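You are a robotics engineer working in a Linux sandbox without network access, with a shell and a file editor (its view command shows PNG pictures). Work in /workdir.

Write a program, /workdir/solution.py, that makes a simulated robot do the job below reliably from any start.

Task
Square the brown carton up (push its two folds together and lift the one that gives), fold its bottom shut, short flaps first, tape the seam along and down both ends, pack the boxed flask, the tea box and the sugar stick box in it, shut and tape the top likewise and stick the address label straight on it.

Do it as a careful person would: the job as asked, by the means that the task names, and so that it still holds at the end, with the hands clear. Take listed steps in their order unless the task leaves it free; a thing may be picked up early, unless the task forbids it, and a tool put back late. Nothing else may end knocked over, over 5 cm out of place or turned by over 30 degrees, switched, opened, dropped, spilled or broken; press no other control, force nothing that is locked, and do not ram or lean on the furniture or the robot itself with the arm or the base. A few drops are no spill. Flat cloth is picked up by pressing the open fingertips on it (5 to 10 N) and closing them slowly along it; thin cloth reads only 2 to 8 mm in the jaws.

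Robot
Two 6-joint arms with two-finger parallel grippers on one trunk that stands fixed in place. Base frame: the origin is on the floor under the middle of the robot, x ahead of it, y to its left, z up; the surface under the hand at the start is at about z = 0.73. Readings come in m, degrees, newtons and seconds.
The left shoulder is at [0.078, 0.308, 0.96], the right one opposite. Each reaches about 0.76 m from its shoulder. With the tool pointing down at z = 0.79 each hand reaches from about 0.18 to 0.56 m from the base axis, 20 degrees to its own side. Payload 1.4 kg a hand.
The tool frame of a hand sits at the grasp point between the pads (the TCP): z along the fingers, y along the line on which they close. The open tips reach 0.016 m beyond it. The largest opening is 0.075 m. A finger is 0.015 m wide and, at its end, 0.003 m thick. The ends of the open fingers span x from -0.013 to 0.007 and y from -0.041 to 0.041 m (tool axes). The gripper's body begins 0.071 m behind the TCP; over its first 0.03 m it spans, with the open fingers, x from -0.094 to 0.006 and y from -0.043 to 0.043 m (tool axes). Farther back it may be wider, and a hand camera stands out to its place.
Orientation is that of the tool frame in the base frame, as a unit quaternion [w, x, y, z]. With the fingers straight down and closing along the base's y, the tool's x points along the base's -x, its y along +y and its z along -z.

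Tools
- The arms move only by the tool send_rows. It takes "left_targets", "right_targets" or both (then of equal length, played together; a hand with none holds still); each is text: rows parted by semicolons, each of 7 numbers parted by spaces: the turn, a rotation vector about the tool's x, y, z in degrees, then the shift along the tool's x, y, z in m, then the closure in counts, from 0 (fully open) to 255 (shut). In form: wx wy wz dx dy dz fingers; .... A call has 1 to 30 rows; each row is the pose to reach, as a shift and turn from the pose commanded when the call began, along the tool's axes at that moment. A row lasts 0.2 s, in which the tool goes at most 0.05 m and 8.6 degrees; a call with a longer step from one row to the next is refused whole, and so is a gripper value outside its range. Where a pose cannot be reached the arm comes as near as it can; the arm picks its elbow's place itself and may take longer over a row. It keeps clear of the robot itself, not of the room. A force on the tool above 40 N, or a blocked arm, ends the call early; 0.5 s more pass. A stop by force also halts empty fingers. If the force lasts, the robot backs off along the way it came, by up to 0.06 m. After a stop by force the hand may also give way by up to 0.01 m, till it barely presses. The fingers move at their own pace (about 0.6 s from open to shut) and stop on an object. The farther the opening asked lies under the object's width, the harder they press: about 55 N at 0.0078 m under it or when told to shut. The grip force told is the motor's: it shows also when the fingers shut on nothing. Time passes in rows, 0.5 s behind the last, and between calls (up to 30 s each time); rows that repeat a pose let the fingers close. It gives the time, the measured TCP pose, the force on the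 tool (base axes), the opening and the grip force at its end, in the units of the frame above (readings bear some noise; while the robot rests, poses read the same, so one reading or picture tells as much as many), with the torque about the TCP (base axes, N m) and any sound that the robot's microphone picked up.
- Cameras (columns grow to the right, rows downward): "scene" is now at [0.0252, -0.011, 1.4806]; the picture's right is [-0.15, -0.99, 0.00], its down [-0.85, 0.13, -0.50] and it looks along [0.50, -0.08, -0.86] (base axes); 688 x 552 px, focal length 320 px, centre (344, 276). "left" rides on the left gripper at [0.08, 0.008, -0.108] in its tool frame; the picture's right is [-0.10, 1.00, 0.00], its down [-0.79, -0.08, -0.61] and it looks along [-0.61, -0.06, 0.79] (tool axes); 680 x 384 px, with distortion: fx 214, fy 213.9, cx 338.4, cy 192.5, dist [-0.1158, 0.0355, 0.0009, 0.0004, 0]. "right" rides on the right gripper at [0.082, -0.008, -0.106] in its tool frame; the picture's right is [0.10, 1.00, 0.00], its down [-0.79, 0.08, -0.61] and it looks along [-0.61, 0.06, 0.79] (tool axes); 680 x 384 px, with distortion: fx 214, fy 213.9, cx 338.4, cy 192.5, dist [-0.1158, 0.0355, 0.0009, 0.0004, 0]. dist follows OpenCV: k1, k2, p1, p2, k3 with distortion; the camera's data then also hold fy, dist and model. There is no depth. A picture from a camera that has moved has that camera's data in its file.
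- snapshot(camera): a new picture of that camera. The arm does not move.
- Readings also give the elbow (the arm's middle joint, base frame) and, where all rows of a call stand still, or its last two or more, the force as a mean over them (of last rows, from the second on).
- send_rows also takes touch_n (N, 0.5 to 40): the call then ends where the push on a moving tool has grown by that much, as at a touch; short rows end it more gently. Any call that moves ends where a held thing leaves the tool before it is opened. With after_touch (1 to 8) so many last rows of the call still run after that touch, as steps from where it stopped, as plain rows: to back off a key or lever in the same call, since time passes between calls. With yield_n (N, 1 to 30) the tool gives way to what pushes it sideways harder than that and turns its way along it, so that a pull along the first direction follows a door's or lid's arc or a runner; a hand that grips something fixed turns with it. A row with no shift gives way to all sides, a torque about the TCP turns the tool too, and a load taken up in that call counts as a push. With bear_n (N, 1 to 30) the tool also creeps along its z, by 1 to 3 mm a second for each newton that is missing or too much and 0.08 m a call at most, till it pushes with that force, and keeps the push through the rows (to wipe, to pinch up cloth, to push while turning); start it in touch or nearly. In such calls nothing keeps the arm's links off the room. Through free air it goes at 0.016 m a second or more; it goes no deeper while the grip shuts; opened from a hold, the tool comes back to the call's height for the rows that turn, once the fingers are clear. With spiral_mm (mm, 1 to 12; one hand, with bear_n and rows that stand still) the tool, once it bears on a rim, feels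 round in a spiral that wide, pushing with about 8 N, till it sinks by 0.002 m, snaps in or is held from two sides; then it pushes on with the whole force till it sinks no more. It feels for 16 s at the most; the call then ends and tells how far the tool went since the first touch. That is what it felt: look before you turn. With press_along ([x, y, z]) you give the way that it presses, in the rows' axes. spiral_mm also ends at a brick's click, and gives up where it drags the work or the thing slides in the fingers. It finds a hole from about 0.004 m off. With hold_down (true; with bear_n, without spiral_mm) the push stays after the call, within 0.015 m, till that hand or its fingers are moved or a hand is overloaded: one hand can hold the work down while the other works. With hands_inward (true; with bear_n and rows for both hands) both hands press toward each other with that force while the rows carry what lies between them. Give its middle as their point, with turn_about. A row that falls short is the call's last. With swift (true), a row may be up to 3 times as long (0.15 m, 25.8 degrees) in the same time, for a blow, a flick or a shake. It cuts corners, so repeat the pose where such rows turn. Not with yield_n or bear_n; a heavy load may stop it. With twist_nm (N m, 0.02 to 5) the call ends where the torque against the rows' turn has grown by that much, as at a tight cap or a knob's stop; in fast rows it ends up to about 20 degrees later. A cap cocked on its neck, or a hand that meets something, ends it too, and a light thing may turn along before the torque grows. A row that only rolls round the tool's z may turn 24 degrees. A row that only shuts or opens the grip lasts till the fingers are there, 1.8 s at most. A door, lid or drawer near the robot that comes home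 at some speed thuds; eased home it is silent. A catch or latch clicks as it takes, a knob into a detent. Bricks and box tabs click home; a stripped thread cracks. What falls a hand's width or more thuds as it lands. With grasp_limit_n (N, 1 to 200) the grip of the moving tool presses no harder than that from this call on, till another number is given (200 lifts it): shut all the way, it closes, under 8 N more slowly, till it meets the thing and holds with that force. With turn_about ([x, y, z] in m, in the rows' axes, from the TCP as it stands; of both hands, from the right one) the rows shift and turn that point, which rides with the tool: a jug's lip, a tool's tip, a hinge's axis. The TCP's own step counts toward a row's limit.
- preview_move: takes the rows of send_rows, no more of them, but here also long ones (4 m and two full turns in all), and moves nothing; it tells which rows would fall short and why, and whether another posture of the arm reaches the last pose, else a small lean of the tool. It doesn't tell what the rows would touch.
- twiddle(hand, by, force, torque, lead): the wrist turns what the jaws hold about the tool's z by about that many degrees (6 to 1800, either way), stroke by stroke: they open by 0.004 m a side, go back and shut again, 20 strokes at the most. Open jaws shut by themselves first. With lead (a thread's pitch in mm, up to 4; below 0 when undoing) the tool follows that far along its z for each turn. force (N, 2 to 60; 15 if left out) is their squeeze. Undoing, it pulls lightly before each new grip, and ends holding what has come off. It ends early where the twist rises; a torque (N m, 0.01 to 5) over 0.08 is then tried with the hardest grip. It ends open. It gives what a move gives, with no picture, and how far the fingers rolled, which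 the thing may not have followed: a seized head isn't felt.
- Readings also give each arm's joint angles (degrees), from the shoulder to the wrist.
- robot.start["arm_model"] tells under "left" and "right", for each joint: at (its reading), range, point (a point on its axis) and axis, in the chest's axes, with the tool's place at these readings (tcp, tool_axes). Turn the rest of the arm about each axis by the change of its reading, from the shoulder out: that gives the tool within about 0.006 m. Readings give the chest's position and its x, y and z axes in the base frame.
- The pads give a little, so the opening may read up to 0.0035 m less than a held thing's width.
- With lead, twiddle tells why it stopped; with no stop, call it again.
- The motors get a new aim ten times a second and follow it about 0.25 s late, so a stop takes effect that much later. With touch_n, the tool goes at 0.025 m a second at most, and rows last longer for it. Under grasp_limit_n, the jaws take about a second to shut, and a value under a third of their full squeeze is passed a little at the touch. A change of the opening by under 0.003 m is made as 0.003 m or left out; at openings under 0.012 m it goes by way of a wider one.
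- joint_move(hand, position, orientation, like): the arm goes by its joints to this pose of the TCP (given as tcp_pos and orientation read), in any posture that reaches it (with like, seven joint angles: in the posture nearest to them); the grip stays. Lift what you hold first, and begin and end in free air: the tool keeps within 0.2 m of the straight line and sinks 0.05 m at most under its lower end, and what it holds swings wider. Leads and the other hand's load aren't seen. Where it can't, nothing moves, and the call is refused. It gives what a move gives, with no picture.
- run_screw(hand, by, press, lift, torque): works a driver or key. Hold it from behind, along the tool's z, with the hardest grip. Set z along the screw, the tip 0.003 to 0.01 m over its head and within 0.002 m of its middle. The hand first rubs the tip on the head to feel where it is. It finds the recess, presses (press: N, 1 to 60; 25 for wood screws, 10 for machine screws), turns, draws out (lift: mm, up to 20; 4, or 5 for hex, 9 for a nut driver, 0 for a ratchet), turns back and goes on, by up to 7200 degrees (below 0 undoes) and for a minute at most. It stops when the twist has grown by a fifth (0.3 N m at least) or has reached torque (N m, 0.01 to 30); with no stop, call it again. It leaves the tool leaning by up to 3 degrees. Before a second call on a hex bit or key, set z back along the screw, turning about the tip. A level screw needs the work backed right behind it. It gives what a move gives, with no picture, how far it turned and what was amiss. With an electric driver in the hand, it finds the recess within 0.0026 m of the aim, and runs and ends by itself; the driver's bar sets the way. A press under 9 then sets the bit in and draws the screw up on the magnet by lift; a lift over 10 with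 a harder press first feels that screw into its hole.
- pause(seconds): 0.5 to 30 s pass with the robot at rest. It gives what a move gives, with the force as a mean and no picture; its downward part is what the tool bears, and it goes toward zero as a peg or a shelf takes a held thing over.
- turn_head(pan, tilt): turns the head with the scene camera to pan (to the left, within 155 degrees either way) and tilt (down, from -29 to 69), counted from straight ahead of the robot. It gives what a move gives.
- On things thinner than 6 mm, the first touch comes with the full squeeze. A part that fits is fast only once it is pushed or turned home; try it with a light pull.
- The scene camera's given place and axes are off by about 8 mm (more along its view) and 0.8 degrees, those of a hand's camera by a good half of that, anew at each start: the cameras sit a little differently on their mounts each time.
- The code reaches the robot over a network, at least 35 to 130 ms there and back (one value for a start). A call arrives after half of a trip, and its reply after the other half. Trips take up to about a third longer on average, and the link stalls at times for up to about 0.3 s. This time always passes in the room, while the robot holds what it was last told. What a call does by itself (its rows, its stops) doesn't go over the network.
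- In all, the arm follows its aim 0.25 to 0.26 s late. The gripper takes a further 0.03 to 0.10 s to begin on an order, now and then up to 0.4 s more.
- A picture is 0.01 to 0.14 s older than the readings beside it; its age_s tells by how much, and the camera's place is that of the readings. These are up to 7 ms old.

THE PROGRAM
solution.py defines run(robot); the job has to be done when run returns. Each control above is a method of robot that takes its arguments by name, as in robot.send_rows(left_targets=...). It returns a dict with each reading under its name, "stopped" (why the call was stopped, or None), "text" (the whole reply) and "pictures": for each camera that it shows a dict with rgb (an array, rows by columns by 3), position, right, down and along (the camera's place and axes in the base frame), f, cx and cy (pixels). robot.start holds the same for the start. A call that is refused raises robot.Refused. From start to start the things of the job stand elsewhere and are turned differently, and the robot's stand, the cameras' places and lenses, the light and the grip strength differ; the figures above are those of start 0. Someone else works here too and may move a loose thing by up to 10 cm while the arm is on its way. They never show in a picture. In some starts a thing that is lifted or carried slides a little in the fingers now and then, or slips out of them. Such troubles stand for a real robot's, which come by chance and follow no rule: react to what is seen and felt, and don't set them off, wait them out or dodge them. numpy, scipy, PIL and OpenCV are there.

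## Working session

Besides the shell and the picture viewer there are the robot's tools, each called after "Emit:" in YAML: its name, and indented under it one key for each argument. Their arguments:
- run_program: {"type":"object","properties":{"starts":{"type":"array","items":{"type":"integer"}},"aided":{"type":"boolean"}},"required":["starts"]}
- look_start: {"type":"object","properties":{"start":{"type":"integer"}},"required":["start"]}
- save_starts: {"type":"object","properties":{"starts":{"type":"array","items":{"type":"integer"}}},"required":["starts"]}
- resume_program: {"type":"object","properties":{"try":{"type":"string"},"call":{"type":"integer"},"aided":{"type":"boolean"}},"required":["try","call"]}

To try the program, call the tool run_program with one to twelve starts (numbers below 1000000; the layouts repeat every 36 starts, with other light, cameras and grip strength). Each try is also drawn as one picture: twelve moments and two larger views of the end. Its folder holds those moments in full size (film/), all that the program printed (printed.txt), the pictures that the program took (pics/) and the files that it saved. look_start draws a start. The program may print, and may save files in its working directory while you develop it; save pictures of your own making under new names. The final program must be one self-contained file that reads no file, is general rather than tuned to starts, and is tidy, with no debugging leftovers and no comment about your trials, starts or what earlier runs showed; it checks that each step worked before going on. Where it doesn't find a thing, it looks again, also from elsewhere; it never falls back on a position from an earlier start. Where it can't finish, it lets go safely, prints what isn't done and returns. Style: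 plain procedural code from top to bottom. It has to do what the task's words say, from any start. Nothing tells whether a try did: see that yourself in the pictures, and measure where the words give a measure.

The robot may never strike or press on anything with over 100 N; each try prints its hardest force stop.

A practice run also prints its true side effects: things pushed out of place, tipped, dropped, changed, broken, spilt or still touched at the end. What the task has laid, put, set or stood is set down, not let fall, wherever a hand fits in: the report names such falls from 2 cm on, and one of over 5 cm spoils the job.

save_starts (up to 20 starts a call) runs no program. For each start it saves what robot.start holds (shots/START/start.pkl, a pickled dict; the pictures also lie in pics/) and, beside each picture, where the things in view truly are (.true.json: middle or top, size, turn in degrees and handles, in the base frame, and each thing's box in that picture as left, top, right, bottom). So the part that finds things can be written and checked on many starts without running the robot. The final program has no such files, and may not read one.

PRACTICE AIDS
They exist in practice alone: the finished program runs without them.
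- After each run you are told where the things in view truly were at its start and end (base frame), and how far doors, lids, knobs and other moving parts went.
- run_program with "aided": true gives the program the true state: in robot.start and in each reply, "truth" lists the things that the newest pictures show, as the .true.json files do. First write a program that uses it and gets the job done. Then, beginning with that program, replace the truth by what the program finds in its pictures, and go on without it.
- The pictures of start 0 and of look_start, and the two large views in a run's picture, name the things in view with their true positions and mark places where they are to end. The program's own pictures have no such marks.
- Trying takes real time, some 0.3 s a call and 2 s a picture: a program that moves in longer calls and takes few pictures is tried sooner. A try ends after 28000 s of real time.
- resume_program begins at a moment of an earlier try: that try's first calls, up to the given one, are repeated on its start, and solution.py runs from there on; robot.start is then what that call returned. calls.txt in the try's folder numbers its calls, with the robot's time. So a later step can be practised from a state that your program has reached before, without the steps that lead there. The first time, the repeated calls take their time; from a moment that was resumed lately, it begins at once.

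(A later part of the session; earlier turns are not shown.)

```bash
cd /workdir; cat src/6_pack.py src/7_label.py src/8_plan.py src/9_run.py
```

```text
# ---------------------------------------------------------------- packing

# The boxes lie side by side along the seam. For each: where it is grasped, its middle along the carton, where across it
# the box comes down, pushes to make room and ends, and the tilt that keeps the hand off the wall.
LANES = {"flask": (0.015, 0.02, (0.035, 0.054, 0.051), 22), "tea": (0.035, 0.003, (-0.015, 0.007, 0.003), 14),
         "sugar": (0.01, 0.05, (-0.051, -0.037, -0.054), -18)}


def packing_grasp(name):
    return box_grasp(name, 55, LANES[name][0])


def packing_yaw(name, things):
    """How well the left hand can take a box for packing, and the box's yaw counted from the end that suits."""
    centre, yaw, _ = things[name]
    others = [thing for other, thing in things.items() if other != name]
    return max((grasp_ease("left", packing_grasp(name), (centre, turned), others), turned) for turned in (wrap(yaw), wrap(yaw + 180)))


def in_carton(grasp, size, place, along, across, rise, tilt, width=0.0, borne=1.0):
    """A box whose middle is over this place in the carton, and its lowest edge `rise` over the floor."""
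    axes = turn(Z, place[1] - 90) @ turn(X, tilt)
    low = size[1] / 2 * sin(abs(tilt)) + size[2] / 2 * cos(tilt)
    middle = on_table(*place[0][:2]) + turn(Z, place[1]) @ [across, -along, 0.0075 + low + rise]
    return holding(grasp, middle - axes[:, 2] * size[2] / 2, axes, width, borne)


def packing_ease(place, things):
    ways = []
    for name, (ahead, along, (_, _, across), tilt) in LANES.items():
        size = BOXES[name][0]
        grasp = (name, np.array([ahead, 0, size[2]]), tool(0, 55))
        ways += [in_carton(grasp, size, place, along, 0, 0.21, 0), in_carton(grasp, size, place, along, across, 0, tilt)]
    return ease("left", ways, things)


def pack(name):
    prepare(name)
    if name in DONE:
        return
    grasp, (_, along, (first, pushed, last), tilt) = packing_grasp(name), LANES[name]
    pick_up("left", grasp, packing_yaw(name, THINGS)[1])
    place, size = find_carton(), ARMS["left"]["source"][2]

    def at(*stage):
        return in_carton(grasp, size, place, along, *stage)

    travel("left", at(0, 0.225, 0))
    confirm_carton()
    move("left", at(0, 0.2, 0), speed=0.06)
    trim("left")
    try:
        move("left", at(0, 0.13, 0), at(first / 2, 0.09, tilt / 2), at(first, 0.06, tilt), speed=0.08)
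        move("left", at(first, 0.01, tilt), at(pushed, 0.01, tilt), at(last, 0.006, tilt), speed=0.05)
        move("left", at(last, -0.004, tilt, 0, 0), speed=0.04)
        check(lag("left")[2] < 0.032, "the %s doesn't get down into the carton" % name)
        width = opening("left") + 0.007
        ARMS["left"]["held"] = []
        move("left", *[at(last, 0, tilt, width, 0)] * 3, at(last - 0.04 * sin(tilt), 0.04, tilt, width, 0), speed=0.05)
    finally:
        width = 0.0 if ARMS["left"]["held"] else 0.04
        if width:
            DONE.add(name)
        move("left", at(0, 0.1, 0, width, 0), at(0, 0.22, 0, width, 0), speed=0.12)
    rest("left")


# ---------------------------------------------------------------- the label

def pinching(tip, yaw, pitch, width=0.0):
    R = tool(yaw, pitch, 90)
    return way(tip - R @ [-0.003, 0, 0.016], R, width)


def at_feeder(label, inward, up=0.0, width=0.0):
    """The left hand's fingertips this far in from the label's free end."""
    centre, yaw = label[:2]
    return pinching(centre + (inward - 0.083) * heading(yaw) + (0.075 + up) * Z, yaw, 23, width)


def on_lid(box, along, up):
    """A point over the middle line of the far long flap."""
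    return box[0] + turn(Z, box[1]) @ [0.043, along, 0.004 + up]


def laying(box, along, up, pitch, width=0.0):
    return pinching(on_lid(box, along, up), box[1] - 90, pitch, width)


def dabbing(box, along, up, down=0.0, width=0.0):
    R = tool(box[1], 58)
    return way(on_lid(box, along, up) - R @ [-0.013, 0, 0.016], R, width, -down * Z, on_lid(box, along, up))


def labelling_ease(place, things):
    box, feeder = on_rim("upright", place), THINGS["feeder"]
    pulls = [at_feeder(feeder, 0.015, 0, 0.04), at_feeder(feeder, -0.04, 0, 0.04), at_feeder(feeder, -0.095, 0.08)]
    return min(ease("left", pulls, [carton_at("upright", place, SHUT)]), ease("left", [laying(box, 0.03, 0.065, 12), laying(box, 0.041, 0.006, 26)], things),
               ease("right", [dabbing(box, -0.13, 0.06), dabbing(box, 0.05, 0, 6), dragging(place, (0, 0.109, 0), 0.05)], things))


def find_label(view, guess, z):
    """The middle and the yaw of a label that lies at the height z, and how well it is seen."""
    light = cv2.morphologyEx(view["colour"][..., 2], cv2.MORPH_CLOSE, np.ones((3, 3)))
    near = outline(view, posed([block((0, 0, z), (0.2, 0.16, 0))], *guess[0][:2], guess[1])) > 0
    paper = np.where(near & (distance(view, NEUTRAL) < 0.15), np.clip(3 * light + 0.3, -1, 1), -1)
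    evidence = without_print(np.where(view["hidden"], np.nan, paper), 1)
    x, match = locate(view, lambda x: posed([block((0, 0, z), (0.114, 0.076, 0))], *x), evidence, [(*guess[0][:2], guess[1])], (0.015, 0.015, 10))
    return (on_table(*x[:2]), x[2]), match


def take_label():
    centre, yaw, _ = THINGS["feeder"]
    (centre, yaw), match = find_label(look(), (centre - 0.026 * heading(yaw), yaw), 0.075)
    check(match > 0.5, "the label isn't seen on the feeder")
    feeder = (centre + 0.026 * heading(yaw), yaw)
    travel("left", at_feeder(feeder, -0.04, 0, 0.04))
    move("left", at_feeder(feeder, -0.02, 0, 0.04), speed=0.08)
    trim("left")
    move("left", at_feeder(feeder, 0.015, 0, 0.04), speed=0.05)
    move("left", at_feeder(feeder, 0.015), grasp_limit_n=20)
    move("left", *[at_feeder(feeder, *stage) for stage in ((-0.005, 0.005), (-0.035, 0.015), (-0.065, 0.04), (-0.095, 0.08))], speed=0.05)
    ARMS["left"]["held"] = [np.array([[0, 0.015, 0.05, 0.04], [0, 0.03, 0.1, 0.04]])]


def stick_label():
    prepare("feeder")
    box = slide_to(PLAN["label"])
    take_label()
    travel("left", laying(box, 0.03, 0.1, 12))
    travel("right", dabbing(box, -0.13, 0.06))
    move("left", laying(box, 0.03, 0.065, 12), speed=0.06)
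    trim("left")
    move("left", *[laying(box, *stage) for stage in ((0.03, 0.047, 12), (0.036, 0.03, 14), (0.04, 0.015, 20), (0.041, 0.006, 26))], speed=0.04)
    move("right", dabbing(box, -0.03, 0.04), dabbing(box, -0.03, 0.01), speed=0.1)
    move("right", dabbing(box, -0.03, 0, 6), speed=0.05)
    ARMS["left"]["held"] = []
    move("left", *[laying(box, 0.041, 0.012, 28, 0.014)] * 2, laying(box, 0.08, 0.014, 28, 0.014), speed=0.04)
    move("left", laying(box, 0.16, 0.06, 28, 0.014), speed=0.1)
    move("right", dabbing(box, -0.03, 0.015), speed=0.06)
    for along in (0, 0.03, -0.025):
        move("right", *[dabbing(box, along, up, down, 0.05) for up, down in ((0.015, 0), (0, 0), (0, 7), (0, 0), (0.015, 0))], speed=0.06)
    move("right", dabbing(box, -0.025, 0.07, 0, 0.05), speed=0.1)
    rest(*HANDS)
    box = find_carton(SHUT)
    label, match = find_label(look(), (on_lid(box, 0, 0), box[1] - 90), 0.109)
    check(match > 0.5 and abs(wrap(label[1] - box[1] - 90, 180)) < 10, "the label isn't seen straight on the carton")
    DONE.add("label")


# ---------------------------------------------------------------- where the work is done

def clear(thing, things, overhang):
    """How well a footprint keeps off the things and on the table, on the scale of `ease`."""
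    corners = posed([block(0, thing[2])], *thing[0][:2], thing[1])[0]
    near, left = STATE["edges"]
    return min(corners[:, 0].min() - near + overhang, left - corners[:, 1].max() + overhang, *[gap(thing, other) for other in things]) / 0.02


def choose(stage, x, y, yaw, turns, *ratings, span=0.12):
    """Plans a stage at the place near a nominal one whose worst rating is best. A place chosen before is preferred."""
    steps = np.arange(-span, span + 0.001, 0.02)
    options = [(np.hypot(dx, dy) / 0.4 + abs(more) / 100, (on_table(x + dx, y + dy), yaw + more)) for dx in steps for dy in steps for more in turns]
    if stage in PLAN:
        options.append((np.hypot(*(PLAN[stage][0][:2] - (x, y))) / 0.4 - 0.3, PLAN[stage]))
    score = -np.inf
    for cost, place in sorted(options, key=lambda option: option[0]):
        value = 0.8
        for rating in ratings:
            if value - cost > score:
                value = min(value, rating(place))
        if value - cost > score:
            PLAN[stage], score = place, value - cost
            STATE.setdefault("scores", {})[stage] = value
    return PLAN[stage]


def squaring_zone(flat):
    return flat[0] + 0.055 * heading(flat[1] + 90), flat[1], (0.273, SPAN + 0.11, 0.18)


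def make_plan():
    """Chooses the places, given the things that stay where they are. Returns the footprints that the boxes have to keep off."""
    fixed, zones = obstacles(*BOXES, "flat", "carton", "gun"), []
    choose("gun", 0.42, -0.5, 65, (0, -10, 10, -20), lambda place: clear((*place, (0.2, 0.1, 0.06)), fixed, 0.015),
           lambda place: grasp_ease("right", FOR_TAPING, place, fixed), lambda place: gun_grasp(STATE["gun place"], place, fixed)[0])
    near = fixed + [(*PLAN["gun"], (0.307, 0.125, 0.058))]

    def stands(place, overhang=0.07):
        return clear(carton_at("upright", place), fixed, overhang)

    for form in ("upright",) if "bottom taped" in DONE else ("upright", "bottom up"):
        shut = choose("shut " + form, 0.455, -0.15, 5, (0, -7, 7), stands, lambda place: folding_ease(on_rim(form, place), near))
        tape = choose("tape " + form, 0.46, -0.13, 60, (0, -5, 7, 14), stands, lambda place: stands(blend(shut, place, 0.5)),
                      lambda place: taping_ease(on_rim(form, place), fixed),
                      lambda place: 1 if form == "upright" else tumbling_ease(place, place, HIGH_HOLD, near))
        if form == "bottom up":
            zones += [carton_at(form, blend(shut, tape, part)) for part in (0, 0.5, 1)]
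    pack = choose("pack", 0.44, -0.08, 50, (0, -15, 15), lambda place: stands(place, 0.09), lambda place: packing_ease(place, fixed),
                  lambda place: pinching_ease(on_rim("upright", place), near),
                  lambda place: standing_ease("on end", place, (place[0], place[1] - 90), near, 3)[0])
    zones.append(carton_at("upright", THINGS["carton"] if STATE["form"] == "upright" else pack))
    if STATE["form"] not in ("on end", "upright"):
        centre, yaw = (THINGS["carton"] if "bottom taped" in DONE else PLAN["tape bottom up"])[:2]
        PLAN.pop("lift", None)
        start = choose("lift", *centre[:2], yaw, (0, -7, -14), stands, lambda place: 0.3 + tumbling_ease(place, place, LOW_HOLD, near), span=0.1)
        on_end = choose("on end", 0.43, -0.11, 0, (0, -10, -20), lambda place: clear(carton_at("on end", place), fixed, 0.07),
                        lambda place: min(clear(part, fixed, 0.15) for part in swept(start, place)),
                        lambda place: tumbling_ease(start, place, TIPPING[1:] + ((90, 0.05, 0.03),), near),
                        lambda place: standing_ease("on end", place, (pack[0], pack[1] - 90), near)[0])
        zones += [carton_at("bottom up", start), carton_at("on end", on_end), *swept(start, on_end)]
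    if "flat" in THINGS:
        flat, around = THINGS["flat"], obstacles(*BOXES, "flat")
        centre, yaw = choose("square", *flat[0][:2], flat[1], [0] + [yaw - flat[1] for yaw in (-15, -5, 5, 15, 25)],
                             lambda place: clear(squaring_zone(place), around, 0.08), lambda place: squaring_ease(place, around),
                             lambda place: standing_ease("lying", tube_of(place), PLAN["shut bottom up"], around)[0],
                             lambda place: 1 if abs(place[1] - flat[1]) < 4 else turning_ease((place, (place[0], flat[1])), around) + 0.3, span=0.16)
        zones += [flat, squaring_zone((centre, yaw)), (centre + (SPAN / 2 + 0.07) * heading(yaw + 90), yaw, (0.2, 0.14, 0.1))]
    if "top taped" in DONE:
        centre, yaw, _ = THINGS["carton"]
        choose("label", *centre[:2], yaw, (0,), stands, lambda place: labelling_ease(place, fixed), span=0.16)
    return zones


def parked(name, things, zones):
    """How well a box keeps out of the way and lies ready for packing."""
    others = [thing for other, thing in things.items() if other not in (name, "flat", "carton")]
    room_left = min(clear(things[name], zones + others, 0.025), 1)
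    return room_left if room_left < 0 else min(room_left, packing_yaw(name, {**dict(enumerate(others)), name: things[name], "carton": zones_carton(zones)})[0])


def zones_carton(zones):
    return carton_at("upright", THINGS["carton"] if STATE["form"] == "upright" else PLAN["pack"])


def shifting_grasp(name, goal, things):
    """The best hand, grasp and pair of yaws to take a box from where it lies to a goal."""
    others = [thing for other, thing in things.items() if other != name]
    options = []
    for hand in HANDS:
        for pitch, ahead in ((70, 0), (85, 0), (55, 0), (45, -0.03)):
            grasp = box_grasp(name, pitch, ahead)
            ends = [max((grasp_ease(hand, grasp, (place[0], yaw), others), yaw) for yaw in (wrap(place[1]), wrap(place[1] + 180)))
                    for place in (things[name], goal)]
            options.append((min(ends[0][0], ends[1][0]), hand, grasp, ends[0][1], ends[1][1]))
            if options[-1][0] > 0.6:
                return options[-1]
    return max(options, key=lambda option: option[0])


def parking_moves(zones):
    """A few moves after which all boxes that lie on the table are well parked."""
    names = [name for name in BOXES if name in THINGS]
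    near, left = STATE["edges"]
    chance, best, score = np.random.default_rng(0), [], min([parked(name, THINGS, zones) for name in names] + [1])
    for _ in range(60):
        if score > 0.25 - 0.15 * len(best):
            break
        things, moves, worst = dict(THINGS), [], 1
        for name in chance.permutation(names):
            if parked(name, things, zones) < 0.3 or chance.random() < 0.2:
                spots = [(on_table(*chance.uniform((near + 0.04, 0.05), (0.6, min(left - 0.03, 0.42)))), chance.uniform(-100, 20), things[name][2]) for _ in range(80)]
                goal = max(spots, key=lambda spot: parked(name, {**things, name: spot}, zones) - apart(spot, things[name]))
                rating, *shift = shifting_grasp(name, goal, things)
                things[name], worst = goal, min(worst, rating + 0.3)
                moves.append((goal, *shift))
        value = min(worst, *[parked(name, things, zones) for name in names]) - 0.15 * len(moves)
        if value > score:
            best, score = moves, value
    STATE.setdefault("scores", {})["park"] = score
    return best


def prepare(*needed):
    """Looks at the table, plans the places and moves boxes that are in the way."""
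    if "carton" in THINGS:
        find_carton()
    survey(*needed, *[name for name in BOXES if name not in DONE])
    for name in BOXES:
        if name in THINGS and STATE["form"] == "upright" and gap((THINGS[name][0], 0, (0, 0)), THINGS["carton"]) < 0:
            del THINGS[name]
            DONE.add(name)
    moves = parking_moves(make_plan())
    for goal, hand, grasp, yaw, goal_yaw in moves:
        rest(*[other for other in HANDS if other != hand])
        pick_up(hand, grasp, yaw)
        put_down(hand, (goal[0], goal_yaw))
    if moves:
        rest(*HANDS)
        survey(*[name for name in needed if name not in DONE])


# ---------------------------------------------------------------- the job

STEPS = [("find the things", get_bearings, lambda: "bearings" in DONE),
         ("square the carton", square_carton, lambda: STATE["form"] != "flat" and (STATE["form"] != "lying" or STATE["shear"] > -22)),
         ("stand it bottom up", stand_bottom_up, lambda: STATE["form"] not in ("flat", "lying")),
         ("shut and tape the bottom", lambda: shut_and_tape("bottom"), lambda: "bottom taped" in DONE),
         ("lay it on its end", lay_on_end, lambda: STATE["form"] in ("on end", "upright")),
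         ("stand it upright", stand_upright, lambda: STATE["form"] == "upright"),
         ("pack the flask", lambda: pack("flask"), lambda: "flask" in DONE),
         ("pack the tea", lambda: pack("tea"), lambda: "tea" in DONE),
         ("pack the sugar", lambda: pack("sugar"), lambda: "sugar" in DONE),
         ("shut and tape the top", lambda: shut_and_tape("top"), lambda: "top taped" in DONE),
         ("put the gun back", return_gun, lambda: "gun back" in DONE),
         ("stick the label on", stick_label, lambda: "label" in DONE)]
ATTEMPTS = 6


def begin(robot):
    for record in (STATE, THINGS, PLAN, DONE):
        record.clear()
    STATE.update({"robot": robot, "last": robot.start, "table colour": {}, "mount": {camera: np.zeros(6) for camera in ("scene", *HANDS)},
                  "form": "flat", "folds": OPEN, "bent": np.zeros(4), "sealed": False, "strips": 0})
    THINGS.update(unseen=(on_table(0.6, -0.2), 0, (0.8, 1.4, 0.08)), leaflet=(on_table(0.7, -0.2), 0, (0.2, 0.8, 0.27)))
    for hand in HANDS:
        ARMS[hand] = {"offset": np.zeros(6), "shift": np.zeros(3), "trim": np.zeros(6), "held": [], "aim": read_pose(hand), "adrift": False}
        ARMS[hand].update(way=way(*read_pose(hand), WIDE), home=joints(hand))


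def stand_back():
    """Frees both hands and takes them aside."""
    for action in (let_go, rest, let_go, rest):
        for hand in HANDS:
            try:
                if not at_rest(hand):
                    action(hand)
            except (Trouble, STATE["robot"].Refused) as trouble:
                print("Drawing the %s hand back: %s." % (hand, trouble))


def run(robot):
    begin(robot)
    attempts, upset = {name: 0 for name, _, _ in STEPS}, False
    while True:
        to_do = [(name, step) for name, step, done in STEPS if not done()]
        if not to_do:
            print("The carton is packed, taped and labelled.")
            return
        name, step = to_do[0]
        if attempts[name] == ATTEMPTS:
            print("Not done: %s." % ", ".join(name for name, _ in to_do))
            return
        try:
            if upset and "bearings" in DONE:
                recognise_carton()
            else:
                step()
                attempts[name] += 1
            upset = False
        except (Trouble, robot.Refused) as trouble:
            print("Trying to %s: %s." % (name, trouble))
            attempts[name] += 1
            upset = True
            stand_back()
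```

```bash
cd /workdir; cat src/2_vision.py
```

```text
# ---------------------------------------------------------------- pictures

# Colours are logarithms of red/green and blue/green, counted from the table's.
NEUTRAL = (0.18, -0.13)
BROWN = (0.38, -0.43)
PLATE = block((0.039, 0, 0.87), (0.238, 0.856, 0))
FINGERS = [np.array(part) / 1000 for part in (
    [[5.6, -38.3, 16], [4.2, -41.2, 16], [-6.1, -37.5, 13.6], [-39.5, -37.5, -32.6], [7, -43.9, -12.8]],
    [[-39.5, -37.5, -32.6], [7, -43.9, -12.8], [7, -64.1, -61.7]],
    [[5, 37.7, 16], [4.8, 40.1, 16], [-7.4, 37.5, 14.9], [-39.7, 37.5, -36], [7, 43.9, -13.2]],
    [[-39.7, 37.5, -36], [7, 43.9, -13.2], [7, 59.4, -50.5], [7, 59.5, -70]])]


def project(view, points):
    d = (points - view["position"]) @ view["axes"]
    return view["middle"] + view["f"] * d[..., :2] / np.maximum(d[..., 2:], 0.02)


def on_level(view, pixels, z):
    rays = np.c_[(pixels - view["middle"]) / view["f"], np.ones(len(pixels))] @ view["axes"].T
    return view["position"] + rays * (z - view["position"][2]) / rays[:, 2:]


def corrected(view, error):
    """The view of a camera that is shifted and turned on its mount."""
    return dict(view, position=view["position"] + view["axes"] @ error[:3], axes=view["axes"] @ Rotation.from_rotvec(error[3:]).as_matrix())


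def carried(view, old, new):
    """The view of a camera that rides along from one pose of the tool to another."""
    R = new[1] @ old[1].T
    return dict(view, position=new[0] + R @ (view["position"] - old[0]), axes=R @ view["axes"])


def develop(picture, camera):
    """A picture without distortion and its colours, where the robot's readings place it."""
    rgb = np.asarray(picture["rgb"])
    if picture.get("dist") is not None:
        lens = np.array([[picture["f"], 0, picture["cx"]], [0, picture["fy"], picture["cy"]], [0, 0, 1]])
        rgb = cv2.undistort(rgb, lens, np.array(picture["dist"], float))
    light = np.log(cv2.GaussianBlur(rgb.astype(np.float32), (0, 0), 0.7) + 1)
    colour = np.dstack([light[..., 0] - light[..., 1], light[..., 2] - light[..., 1], light[..., 1]])
    if camera not in STATE["table colour"]:
        bright = colour[colour[..., 2] > np.percentile(colour[..., 2], 30)]
        blueness = bright[:, 1] - bright[:, 0]
        STATE["table colour"][camera] = np.median(bright[blueness > np.percentile(blueness, 95) - 0.08], axis=0)
    return {"rgb": rgb, "colour": colour - STATE["table colour"][camera], "f": picture["f"], "position": np.array(picture["position"]),
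            "axes": np.column_stack([picture[k] for k in ("right", "down", "along")]),
            "middle": np.array([picture["cx"], picture["cy"]]) - 0.5, "print": 7 if camera == "scene" else 31}


def look(camera="scene"):
    """A new picture, from where the camera truly is, with the parts marked that the robot hides."""
    picture = STATE["robot"].snapshot(camera=camera)["pictures"][camera]
    view = corrected(develop(picture, camera), STATE["mount"][camera])
    if camera in HANDS:
        view = carried(view, read_pose(camera), pose(camera))
    arms = np.zeros(view["rgb"].shape[:2], np.uint8)
    for hand in HANDS:
        middles, radii = present_body(hand)
        middles, radii = np.vstack([middles, np.linspace(root(hand), middles[0], 6)]), np.r_[radii, np.full(6, 0.06)]
        for pixel, depth, radius in zip(project(view, middles), (middles - view["position"]) @ view["axes"][:, 2], radii):
            if depth > 0.05:
                cv2.circle(arms, (int(pixel[0]), int(pixel[1])), int(view["f"] * (radius + 0.02) / depth), 1, -1)
    grey = (distance(view, NEUTRAL) < 0.13) | (view["colour"][..., 2] < -1.6)
    solid = cv2.morphologyEx((grey * arms).astype(np.uint8), cv2.MORPH_OPEN, np.ones((4, 4)))
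    if camera == "scene":
        solid |= outline(view, [PLATE])
    return dict(view, hidden=cv2.dilate(solid, np.ones((5, 5))) > 0)


def distance(view, colour):
    return np.hypot(view["colour"][..., 0] - colour[0], view["colour"][..., 1] - colour[1])


def tinted(view, colour):
    """Evidence for a colour: +1 on it, -1 on the table and on grey, NaN on other colours and behind the arms."""
    length = np.hypot(*colour)
    along = view["colour"][..., :2] @ colour / length
    aside = view["colour"][..., :2] @ (colour[1], -colour[0]) / length
    other = (np.abs(aside) > 0.16 + 0.1 * length) & (distance(view, NEUTRAL) > 0.13)
    evidence = np.where(distance(view, NEUTRAL) < 0.06, -1, np.clip(2 * along / length - 1, -1, 1))
    return np.where(other | view["hidden"], np.nan, evidence).astype(np.float32)


def without_print(evidence, width):
    """Evidence for a convex thing with the print and the glare on it left out; these may cut it by this width."""
    patches = cv2.morphologyEx(cv2.morphologyEx((evidence > 0).astype(np.uint8), cv2.MORPH_OPEN, np.ones((3, 3))), cv2.MORPH_CLOSE, np.ones((width, width)))
    for contour in cv2.findContours(patches, cv2.RETR_EXTERNAL, cv2.CHAIN_APPROX_SIMPLE)[0]:
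        hull = cv2.convexHull(contour)
        if cv2.contourArea(hull) < 1.7 * cv2.contourArea(contour):
            cv2.fillConvexPoly(patches, hull, 1)
    return np.where((cv2.erode(patches, np.ones((5, 5))) > 0) & ~(evidence > 0.5), 0.5, evidence)


def in_front(view, points):
    return ((points - view["position"]) @ view["axes"][:, 2]).min() > 0.03


def outline(view, parts):
    mask = np.zeros(view["rgb"].shape[:2], np.uint8)
    for part in parts:
        if in_front(view, part):
            cv2.fillConvexPoly(mask, cv2.convexHull(np.round(16 * project(view, part)).astype(np.int32)), 1, shift=4)
    return mask


def edge_points(view, parts, evidence, reach):
    """Where the evidence steps down near the outline of the parts: the two corners of each edge, the place between
    them, the outward direction and the pixel."""
    uv, first, spots = project(view, np.concatenate(parts)), 0, [np.zeros((0, 3))]
    for part in parts:
        hull = first + cv2.convexHull(uv[first:first + len(part)].astype(np.float32), returnPoints=False)[:, 0]
        first += len(part)
        for i, j in zip(hull, np.roll(hull, -1)) if in_front(view, part) else ():
            count = min(int(np.linalg.norm(uv[j] - uv[i]) / 2.5), 60)
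            spots.append(np.c_[np.full(count, i), np.full(count, j), (np.arange(count) + 0.5) / max(count, 1)])
    i, j, part = np.concatenate(spots).T
    i, j, part = i.astype(int), j.astype(int), part[:, None]
    along = (uv[j] - uv[i]) / np.linalg.norm(uv[j] - uv[i], axis=1)[:, None]
    out = along[:, ::-1] * [1, -1]
    at = uv[i] + part * (uv[j] - uv[i])
    outer = map_coordinates(outline(view, parts), (at + 1.8 * out).T[::-1], order=0, cval=1) == 0
    i, j, part, along, out, at = (a[outer] for a in (i, j, part, along, out, at))
    offsets = np.arange(-reach - 2, reach + 2.1, 0.25)
    across = at[:, None] + offsets[:, None] * out[:, None]
    line = np.mean([map_coordinates(evidence, (across + k * along[:, None]).T[::-1], order=1, cval=np.nan).T for k in (-1, 0, 1)], axis=0)
    step = np.nan_to_num(sum(line[:, 8 - k:len(offsets) - 8 - k] - line[:, 8 + k:len(offsets) - 8 + k] for k in (2, 4, 6, 8)) / 8)
    best = (step * (1 - 0.3 * (offsets[8:-8] / reach) ** 2)).argmax(1)
    keep = (step.max(1) > 0.3) & (best > 0) & (best < step.shape[1] - 1)
    return [a[keep] for a in (i, j, part, out, at + offsets[8 + best][:, None] * out)]


def fit(scenes, guess, spread, reaches=(10, 6, 3, 2)):
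    """Moves a model till its outline lies on the steps of the evidence. scenes(x) gives, for each picture, the view,
    the model's convex parts and the evidence. Returns x and how many points of the outline agree with it."""
    x, spread = np.array(guess, float), np.array(spread, float)
    for reach in reaches:
        found = [edge_points(*scene, reach) for scene in scenes(x)]

        def misfit(x):
            gaps = []
            for (view, parts, _), (i, j, part, out, at) in zip(scenes(x), found):
                uv = project(view, np.concatenate(parts))
                gaps.append(((uv[i] + part * (uv[j] - uv[i]) - at) * out).sum(1))
            return np.concatenate(gaps)

        gaps, step = misfit(x), np.zeros(len(x))
        slopes = np.column_stack([(misfit(x + 0.01 * change) - gaps) / 0.01 for change in np.diag(spread)])
        for scale in (1, 0.5, 0.25, 0.25, 0.25):
            weights = 1 / (1 + ((gaps + slopes @ step) / (scale * reach)) ** 2) / max(reach, 3) ** 2
            step = -np.linalg.solve(slopes.T * weights @ slopes + np.eye(len(x)), slopes.T * weights @ gaps + (x - guess) / spread)
        x = x + step * spread
    return x, int((np.abs(gaps + slopes @ step) < 1).sum())


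def climb(view, model, evidence, guess, spread):
    """Shifts a model till it covers as much of the evidence as it can. Returns what it covers and its parameters."""
    evidence, reluctance = np.nan_to_num(evidence), 3 + 0.001 * outline(view, model(guess)).sum()

    def cover(x):
        mask = outline(view, model(x))
        left, top, width, height = cv2.boundingRect(mask)
        window = np.s_[top:top + height, left:left + width]
        return (evidence[window] * mask[window]).sum() - reluctance * (((x - guess) / spread) ** 2).sum()

    x = np.array(guess, float)
    best = cover(x)
    for scale in (1, 0.5, 0.25, 0.12):
        for _ in range(8):
            before = best
            for change in np.vstack([np.diag(spread), -np.diag(spread)]) * scale:
                score = cover(x + change)
                if score > best:
                    best, x = score, x + change
            if best == before:
                break
    return best, x


def locate(view, model, evidence, guesses, spread):
    """The parameters of a model that suit a picture best, and how well they do: 1 for a whole and sharp match."""
    spread = np.array(spread, float)
    x = max((climb(view, model, evidence, np.array(guess, float), spread) for guess in guesses), key=lambda found: found[0])[1]
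    x = fit(lambda x: [(view, model(x), evidence)], x, spread)[0]
    mask = outline(view, model(x))
    width = int(np.sqrt(mask.sum()) / 8) * 2 + 5
    band = np.ones((width, width))
    inside, around = evidence[mask > cv2.erode(mask, band)], evidence[cv2.dilate(mask, band) > mask]
    if min(np.isfinite(inside).sum() - 0.2 * len(inside), np.isfinite(around).sum() - 0.15 * len(around)) <= 0:
        return x, 0.0
    return x, (np.nanmean(inside) - np.nanmean(around)) / 2


def blobs(view, evidence, z, count=2):
    """Where the largest patches of evidence lie over the table, taken to be at the height z."""
    mask = cv2.morphologyEx((np.nan_to_num(evidence) > 0).astype(np.uint8), cv2.MORPH_CLOSE, np.ones((5, 5)))
    _, _, stats, middles = cv2.connectedComponentsWithStats(cv2.morphologyEx(mask, cv2.MORPH_OPEN, np.ones((3, 3))))
    spots = on_level(view, middles[1:], z)[np.argsort(-stats[1:, cv2.CC_STAT_AREA]), :2]
    near, left = STATE["edges"]
    return spots[(spots[:, 0] > near - 0.05) & (spots[:, 0] < 1.05) & (spots[:, 1] < left + 0.05) & (spots[:, 1] > -0.9)][:count]


# ---------------------------------------------------------------- the things

BOXES = {"flask": ((0.17, 0.054, 0.054), (-0.13, 0.07)), "tea": ((0.115, 0.052, 0.042), (-0.27, -0.46)), "sugar": ((0.11, 0.045, 0.035), (0.63, 0.07))}
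ROLL = np.array([[0.033 + 0.055 * cos(a), 0.0075 + 0.055 * sin(a), w] for a in range(0, 360, 20) for w in (-0.024, 0.024)])
GUN = [ROLL, block((-0.09, -0.018, 0), (0.126, 0.022, 0.03))]
LABEL = block((-0.026, 0, 0.075), (0.114, 0.076, 0))
LEAFLET = np.array([[-0.0965, -0.21, 0], [-0.0965, 0.21, 0], [0.06, -0.21, 0.265], [0.06, 0.21, 0.265]])
FLAT = [np.array([[u + du, v, np.interp(v, (0.035, 0.203), (0.0135, 0.0055))] for du in (0, 0.091) for v in strip])
        for u in (-0.1365, -0.0455, 0.0455) for strip in ((0.203, 0.12), (0.12, 0.035), (0.035, -0.045), (-0.045, -0.125), (-0.125, -0.203))]


def shape(name, view):
    """A thing's parts in its own frame, the evidence for it in a picture, its size and the yaws at which to look for it."""
    light = np.where(view["hidden"], np.nan, view["colour"][..., 2])
    if name in BOXES:
        size, colour = BOXES[name]
        size = THINGS[name][2] if name in THINGS else size
        return [block((0, 0, size[2] / 2), size)], without_print(tinted(view, colour), view["print"]), size, range(0, 180, 45)
    if name == "gun":
        warm = np.maximum(view["colour"][..., :2] @ (1.0, -1.0) - 0.3, 2 * view["colour"][..., 0] - 1.2)
        warm = np.where(np.isnan(light) | (distance(view, BROWN) < 0.12), np.nan, np.clip(3 * warm - 1.5, -1, 1))
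        return [part + 0.029 * Z for part in GUN], warm, (0.307, 0.125, 0.058), range(0, 360, 45)
    if name == "feeder":
        grey = (distance(view, (0.08, -0.04)) < 0.2) & (view["colour"][..., 0] > -0.06)
        dark = np.where(grey & ~view["hidden"], np.clip(-2.5 * light - 1.2, -1, 1), -1)
        between = cv2.morphologyEx(cv2.morphologyEx((dark > 0).astype(np.uint8), cv2.MORPH_OPEN, np.ones((2, 2))), cv2.MORPH_CLOSE, np.ones((35, 35)))
        dark = np.where(distance(view, NEUTRAL) < 0.12, np.where(between, 1, np.nan), dark)
        return [block((0, 0, 0.0375), (0.118, 0.12, 0.075)), LABEL], dark, (0.118, 0.12, 0.075), (-20, 20)
    if name == "leaflet":
        white = np.where(distance(view, NEUTRAL) < 0.1, np.clip(8 * light - 2.4, -1, 1), -1)
        return [LEAFLET], without_print(np.where(np.isnan(light), np.nan, white), 31), (0.193, 0.42, 0.265, 30), (-15, 15)
    return FLAT, tinted(view, BROWN), (0.273, 0.413, 0.014), (-20, 20)


def find(name, view):
    """Looks for a thing near where it was, then anywhere on the table, and notes its place. Returns how well it is seen, or 0."""
    parts, evidence, size, yaws = shape(name, view)
    spread = (0.02, 0.02, 12)
    x, match = None, 0
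    if name in THINGS:
        centre, yaw, _ = THINGS[name]
        x, match = locate(view, lambda x: posed(parts, *x), evidence, [(*centre[:2], yaw)], spread)
    if match < 0.6:
        guesses = [(*spot, yaw) for spot in blobs(view, evidence, TABLE + size[2] / 2) for yaw in yaws]
        if guesses:
            x, match = max((x, match), locate(view, lambda x: posed(parts, *x), evidence, guesses, spread), key=lambda found: found[1])
    if match < 0.5:
        return 0
    THINGS[name] = (on_table(*x[:2]), wrap(x[2]), size)
    return match


def find_edges(view):
    """The x of the table's near edge and the y of its left edge."""
    blue = ((distance(view, (0, 0)) < 0.07) & (view["colour"][..., 2] > -0.45)).astype(np.uint8)
    _, labels, stats, _ = cv2.connectedComponentsWithStats(cv2.morphologyEx(blue, cv2.MORPH_OPEN, np.ones((3, 3))))
    areas = np.r_[0, stats[1:, cv2.CC_STAT_AREA]]
    spots = on_level(view, np.argwhere(areas[labels] > 0.15 * areas.max())[:, ::-1], TABLE)
    STATE["edges"] = np.percentile(spots[:, 0], 0.5), np.percentile(spots[:, 1], 99.7)


def survey(*needed):
    """Notes anew where the needed things are; where one isn't seen, looks again with the hands aside and the head turned."""
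    for pan in (None, -10, 15, -35):
        if pan is not None:
            rest(*[hand for hand in HANDS if not ARMS[hand]["held"] and not ARMS[hand]["way"][3].any()])
            STATE["robot"].turn_head(pan=pan, tilt=62)
        view = look()
        needed = [name for name in needed if not find(name, view)]
        if pan is not None:
            STATE["robot"].turn_head(pan=-10, tilt=62)
        if not needed:
            return
    raise Trouble("can't find the " + " and the ".join(needed))


def glance():
    """Notes things that have clearly been moved. The arms may hide too much of them to tell more."""
    view = look()
    for name, before in list(THINGS.items()):
        if name in (*BOXES, "gun") and find(name, view) and np.linalg.norm(THINGS[name][0] - before[0]) < 0.025:
            THINGS[name] = before


# ---------------------------------------------------------------- the carton

# A standing carton's yaw points to its far long wall; a lying one's along its flaps, from the near ones to the far ones.
RIM = {"bottom up": 0.187, "upright": 0.105}
LYING = {"lying": (0.273, 0.247, 0.177), "on end": (0.193, 0.177, 0.247)}
FLAP = 0.085
OPEN, SHUT = (0, 0, 0, 0), (90, 90, 90, 90)


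def carton_parts(form, shear, folds):
    """The walls and the upper flaps (left, near, right, far), which are folded inward by these angles."""
    if form in LYING:
        walls = block((0, 0, LYING[form][2] / 2), LYING[form])
        return [walls + np.outer(walls[:, 2], sin(shear) * Y + (cos(shear) - 1) * Z)]
    rim = np.array([[x, y + x * sin(shear), RIM[form]] for x, y in ((0.0885, 0.1235), (-0.0885, 0.1235), (-0.0885, -0.1235), (0.0885, -0.1235))])
    parts = [np.vstack([rim, rim * [1, 1, 0]])]
    for a, b, fold in zip(rim, np.roll(rim, -1, axis=0), folds):
        edge = FLAP * (cos(fold) * Z + sin(fold) * np.cross(Z, b - a) / np.linalg.norm(b - a))
        parts.append(np.array([a, b, a + edge, b + edge]))
    return parts


def carton_at(form, place, folds=OPEN):
    size = LYING[form] if form in LYING else (0.177, 0.247, RIM[form] + 0.004 + FLAP * cos(min(*folds, 90)))
    return on_table(*place[0][:2]), place[1], size


def note_carton(form, place, folds=OPEN):
    THINGS["carton"] = carton_at(form, place, folds)
    STATE.update(form=form, folds=np.array(folds, float))


def on_rim(form, place):
    return on_table(*place[0][:2]) + RIM.get(form, 0) * Z, place[1]


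def drawings(view):
    """Where the leaflet's drawings have the carton's colour."""
    leaflet = outline(view, posed([LEAFLET], *THINGS["leaflet"][0][:2], THINGS["leaflet"][1]))
    return cv2.dilate(leaflet * (tinted(view, BROWN) > 0), np.ones((5, 5))) > 0


def match_carton(view, form, folds, wide):
    """How well the carton is seen in this form, near where it was or anywhere, and its place, shear and folds."""
    evidence, shears = np.where(STATE["drawings"], np.nan, tinted(view, BROWN)), (0, -35, -65) if form == "lying" else (0,)
    guesses = [(*THINGS["carton"][0][:2], THINGS["carton"][1], 0, *folds)] if "carton" in THINGS else []
    if wide:
        guesses += [(*(spot - 0.085 * sin(shear) * heading(yaw + 90)[:2]), yaw, shear, *folds) for shear in shears for yaw in range(-60, 91, 30)
                    for spot in blobs(view, evidence, TABLE + 0.1, 1)]
    if not guesses:
        return 0, form, None
    spread = (0.02, 0.02, 12, 2 if "bottom taped" in DONE else 15 if form == "lying" else 5, 4, 4, 4, 4)
    x, match = locate(view, lambda x: posed(carton_parts(form, x[3], x[4:]), *x[:3]), evidence, guesses, spread)
    x[2] = wrap(x[2], 180) if form in LYING else wrap(x[2] - 30, 180) + 30
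    return match, form, x


def accept_carton(match, form, x):
    check(match > 0.65, "the carton isn't seen")
    note_carton(form, (x[:2], x[2]), x[4:])
    STATE["shear"] = x[3]
    return on_rim(form, THINGS["carton"])


def find_carton(folds=None):
    """Looks for the carton, whose flaps should stand at `folds`, where it should be and then anywhere.
    Returns the middle of its rim (of its footprint while it lies) and its yaw."""
    folds = STATE["folds"] if folds is None else folds
    found = match_carton(look(), STATE["form"], folds, False)
    if found[0] < 0.72:
        found = match_carton(look(), STATE["form"], folds, True)
    return accept_carton(*found)


def confirm_carton():
    """Makes sure that the carton is still where it was when the hands set out, unless the arms hide too much of it."""
    name, view = "flat" if "flat" in THINGS else "carton", look()
    centre, yaw, size = before = THINGS[name]
    if view["hidden"][outline(view, posed([block(size[2] / 2 * Z, size)], *centre[:2], yaw)) > 0].mean() > 0.65:
        return
    if name == "flat":
        match, now, THINGS[name] = find(name, view), THINGS[name], before
    else:
        match, _, x = match_carton(view, STATE["form"], STATE["folds"], False)
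        now = x[:2], x[2]
    check(match > 0.55 and apart((centre[:2], yaw), (now[0][:2], now[1])) < 0.02, "the carton was moved")


def sprung_back():
    """The angles at which the upper flaps stand when they are let go."""
    return np.array(SHUT) if STATE["sealed"] else np.maximum(0.58 * (STATE["bent"] - 12.6), 0)


def plausible(view, match, form, x):
    """A match of the outline counts less if the top has the wrong shade: a face is bright, an open carton is dark inside."""
    if x is None:
        return 0
    corners = np.vstack(posed(carton_parts(form, x[3], x[4:]), *x[:3]))
    top = outline(view, [corners[corners[:, 2] > corners[:, 2].max() - 0.03]])
    bright = (view["colour"][..., 2][top > 0] > -0.3).sum() / (top.sum() + 1)
    return match - 0.5 * abs(bright - (1 if form in LYING or x[4:].min() > 45 else 0.15)) + 0.02 * (form == STATE["form"])


def recognise_carton():
    """Finds out how the carton stands after it was tipped, or after something went wrong."""
    forms = {"bottom up": sprung_back()} if STATE["bent"].any() else {"lying": OPEN, "bottom up": OPEN}
    if STATE["form"] == "flat":
        forms = {"lying": OPEN}
    if "bottom taped" in DONE:
        forms = {"upright": sprung_back()} if DONE & set(BOXES) else {"bottom up": SHUT, "on end": OPEN, "upright": OPEN}
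    view = look()
    found = max((match_carton(view, form, folds, True) for form, folds in forms.items()), key=lambda found: plausible(view, *found))
    if STATE["form"] in ("flat", "lying") and find("flat", view) > max(found[0] - 0.05, 0.65):
        THINGS.pop("carton", None)
        STATE["form"] = "flat"
    else:
        accept_carton(*found)
        THINGS.pop("flat", None)


# ---------------------------------------------------------------- calibration

LOOKS = {"left": [((0.30, 0.12, 0.90), (-25, 85, 0)), ((0.42, 0.10, 0.88), (-40, 60, 0)), ((0.40, 0.20, 0.90), (20, 75, 0)),
                  ((0.42, 0.05, 0.90), (-75, 35, 50)), ((0.42, 0.05, 0.90), (-60, 30, -60))],
         "right": [((0.30, -0.30, 0.90), (20, 85, 0)), ((0.42, -0.25, 0.88), (5, 55, 0)), ((0.40, -0.45, 0.90), (30, 70, 0)),
                   ((0.43, -0.28, 0.88), (55, 46, 0)), ((0.42, -0.22, 0.90), (20, 30, -90))]}


def calibrate_scene():
    """Finds how the scene camera sits on its mount from the outline of the robot's own base plate."""
    STATE["robot"].turn_head(pan=-10, tilt=62)
    view = look()
    dark = -2 * np.exp(2 * view["colour"][..., 2])
    error, agree = fit(lambda x: [(corrected(view, x), [PLATE], dark)], np.zeros(6), (0.01, 0.01, 0.02, 0.02, 0.02, 0.02), (14, 7, 4, 2, 2))
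    check(agree > 60, "the base plate isn't seen")
    STATE["mount"]["scene"] = STATE["mount"]["scene"] + error
    find_edges(corrected(view, error))


def take_looks(hand):
    """Pictures of the things from several postures, each with the pose at which it was taken."""
    looks = []
    for p, angles in LOOKS[hand]:
        travel(hand, way(p, tool(*angles), WIDE))
        looks.append((look(hand), joints(hand), pose(hand)))
    rest(hand)
    return looks


def calibrate_arm(hand, looks, home):
    """Finds the hand camera's place from the fingers in its pictures, then the offsets of the joints from the things in them.
    The readings' position is about true in the posture `home`."""
    view, _, (p, R) = looks[0]
    light = np.log(cv2.GaussianBlur(np.max([v["rgb"].mean(2) for v, _, _ in looks], axis=0), (0, 0), 0.7) + 1)
    dark = 1 - (np.clip(light - np.median(light[300:330, 300:380]), 0.15, 0.75) - 0.15) / 0.3
    fingers = [p + (part * [1, SIDE[hand], 1]) @ R.T for part in FINGERS]
    mount = fit(lambda x: [(corrected(view, np.r_[x, 0, 0, 0]), fingers, dark)], np.zeros(3), np.full(3, 0.005), (24, 16, 10, 5, 3, 2))[0]
    marks = []
    for view, q, at in looks:
        for name in (*BOXES, "flat"):
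            parts, evidence = shape(name, view)[:2]
            marks.append((posed(parts, *THINGS[name][0][:2], THINGS[name][1]), evidence))

    def shift(x):
        return forward(hand, home)[0][4] - forward(hand, home + x[:6])[0][4] + x[6:9]

    def scenes(x):
        views = []
        for view, q, at in looks:
            points, axes = forward(hand, q + x[:6])
            views += [carried(corrected(view, np.r_[mount, x[9:]]), at, (points[4] + shift(x), axes))] * 4
        return [(view, *mark) for view, mark in zip(views, marks)]

    x, agree = fit(scenes, np.zeros(12), (0.7, 0.7, 0.7, 2.5, 2.5, 2.5) + (0.002,) * 3 + (0.005,) * 3, (24, 16, 10, 6, 3, 2))
    check(agree > 300, "the %s hand's pictures don't match the scene" % hand)
    STATE["mount"][hand] = np.r_[mount, x[9:]]
    ARMS[hand].update(offset=x[:6], shift=shift(x))
    ARMS[hand]["way"] = way(*pose(hand), WIDE)


def get_bearings():
    rest(*HANDS)
    STATE["table colour"].clear()
    calibrate_scene()
    THINGS.clear()
    names = (*BOXES, "flat", "gun", "feeder", "leaflet")
    survey(*names)
    STATE["drawings"] = drawings(look())
    STATE.setdefault("gun place", THINGS["gun"])
    for hand in HANDS:
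        if not ARMS[hand]["offset"].any():
            before, looks = dict(THINGS), take_looks(hand)
            survey(*names)
            check(all(apart(before[name], THINGS[name]) < 0.015 for name in (*BOXES, "flat")), "something was moved")
            calibrate_arm(hand, looks, ARMS[hand]["home"])
    DONE.add("bearings")
```

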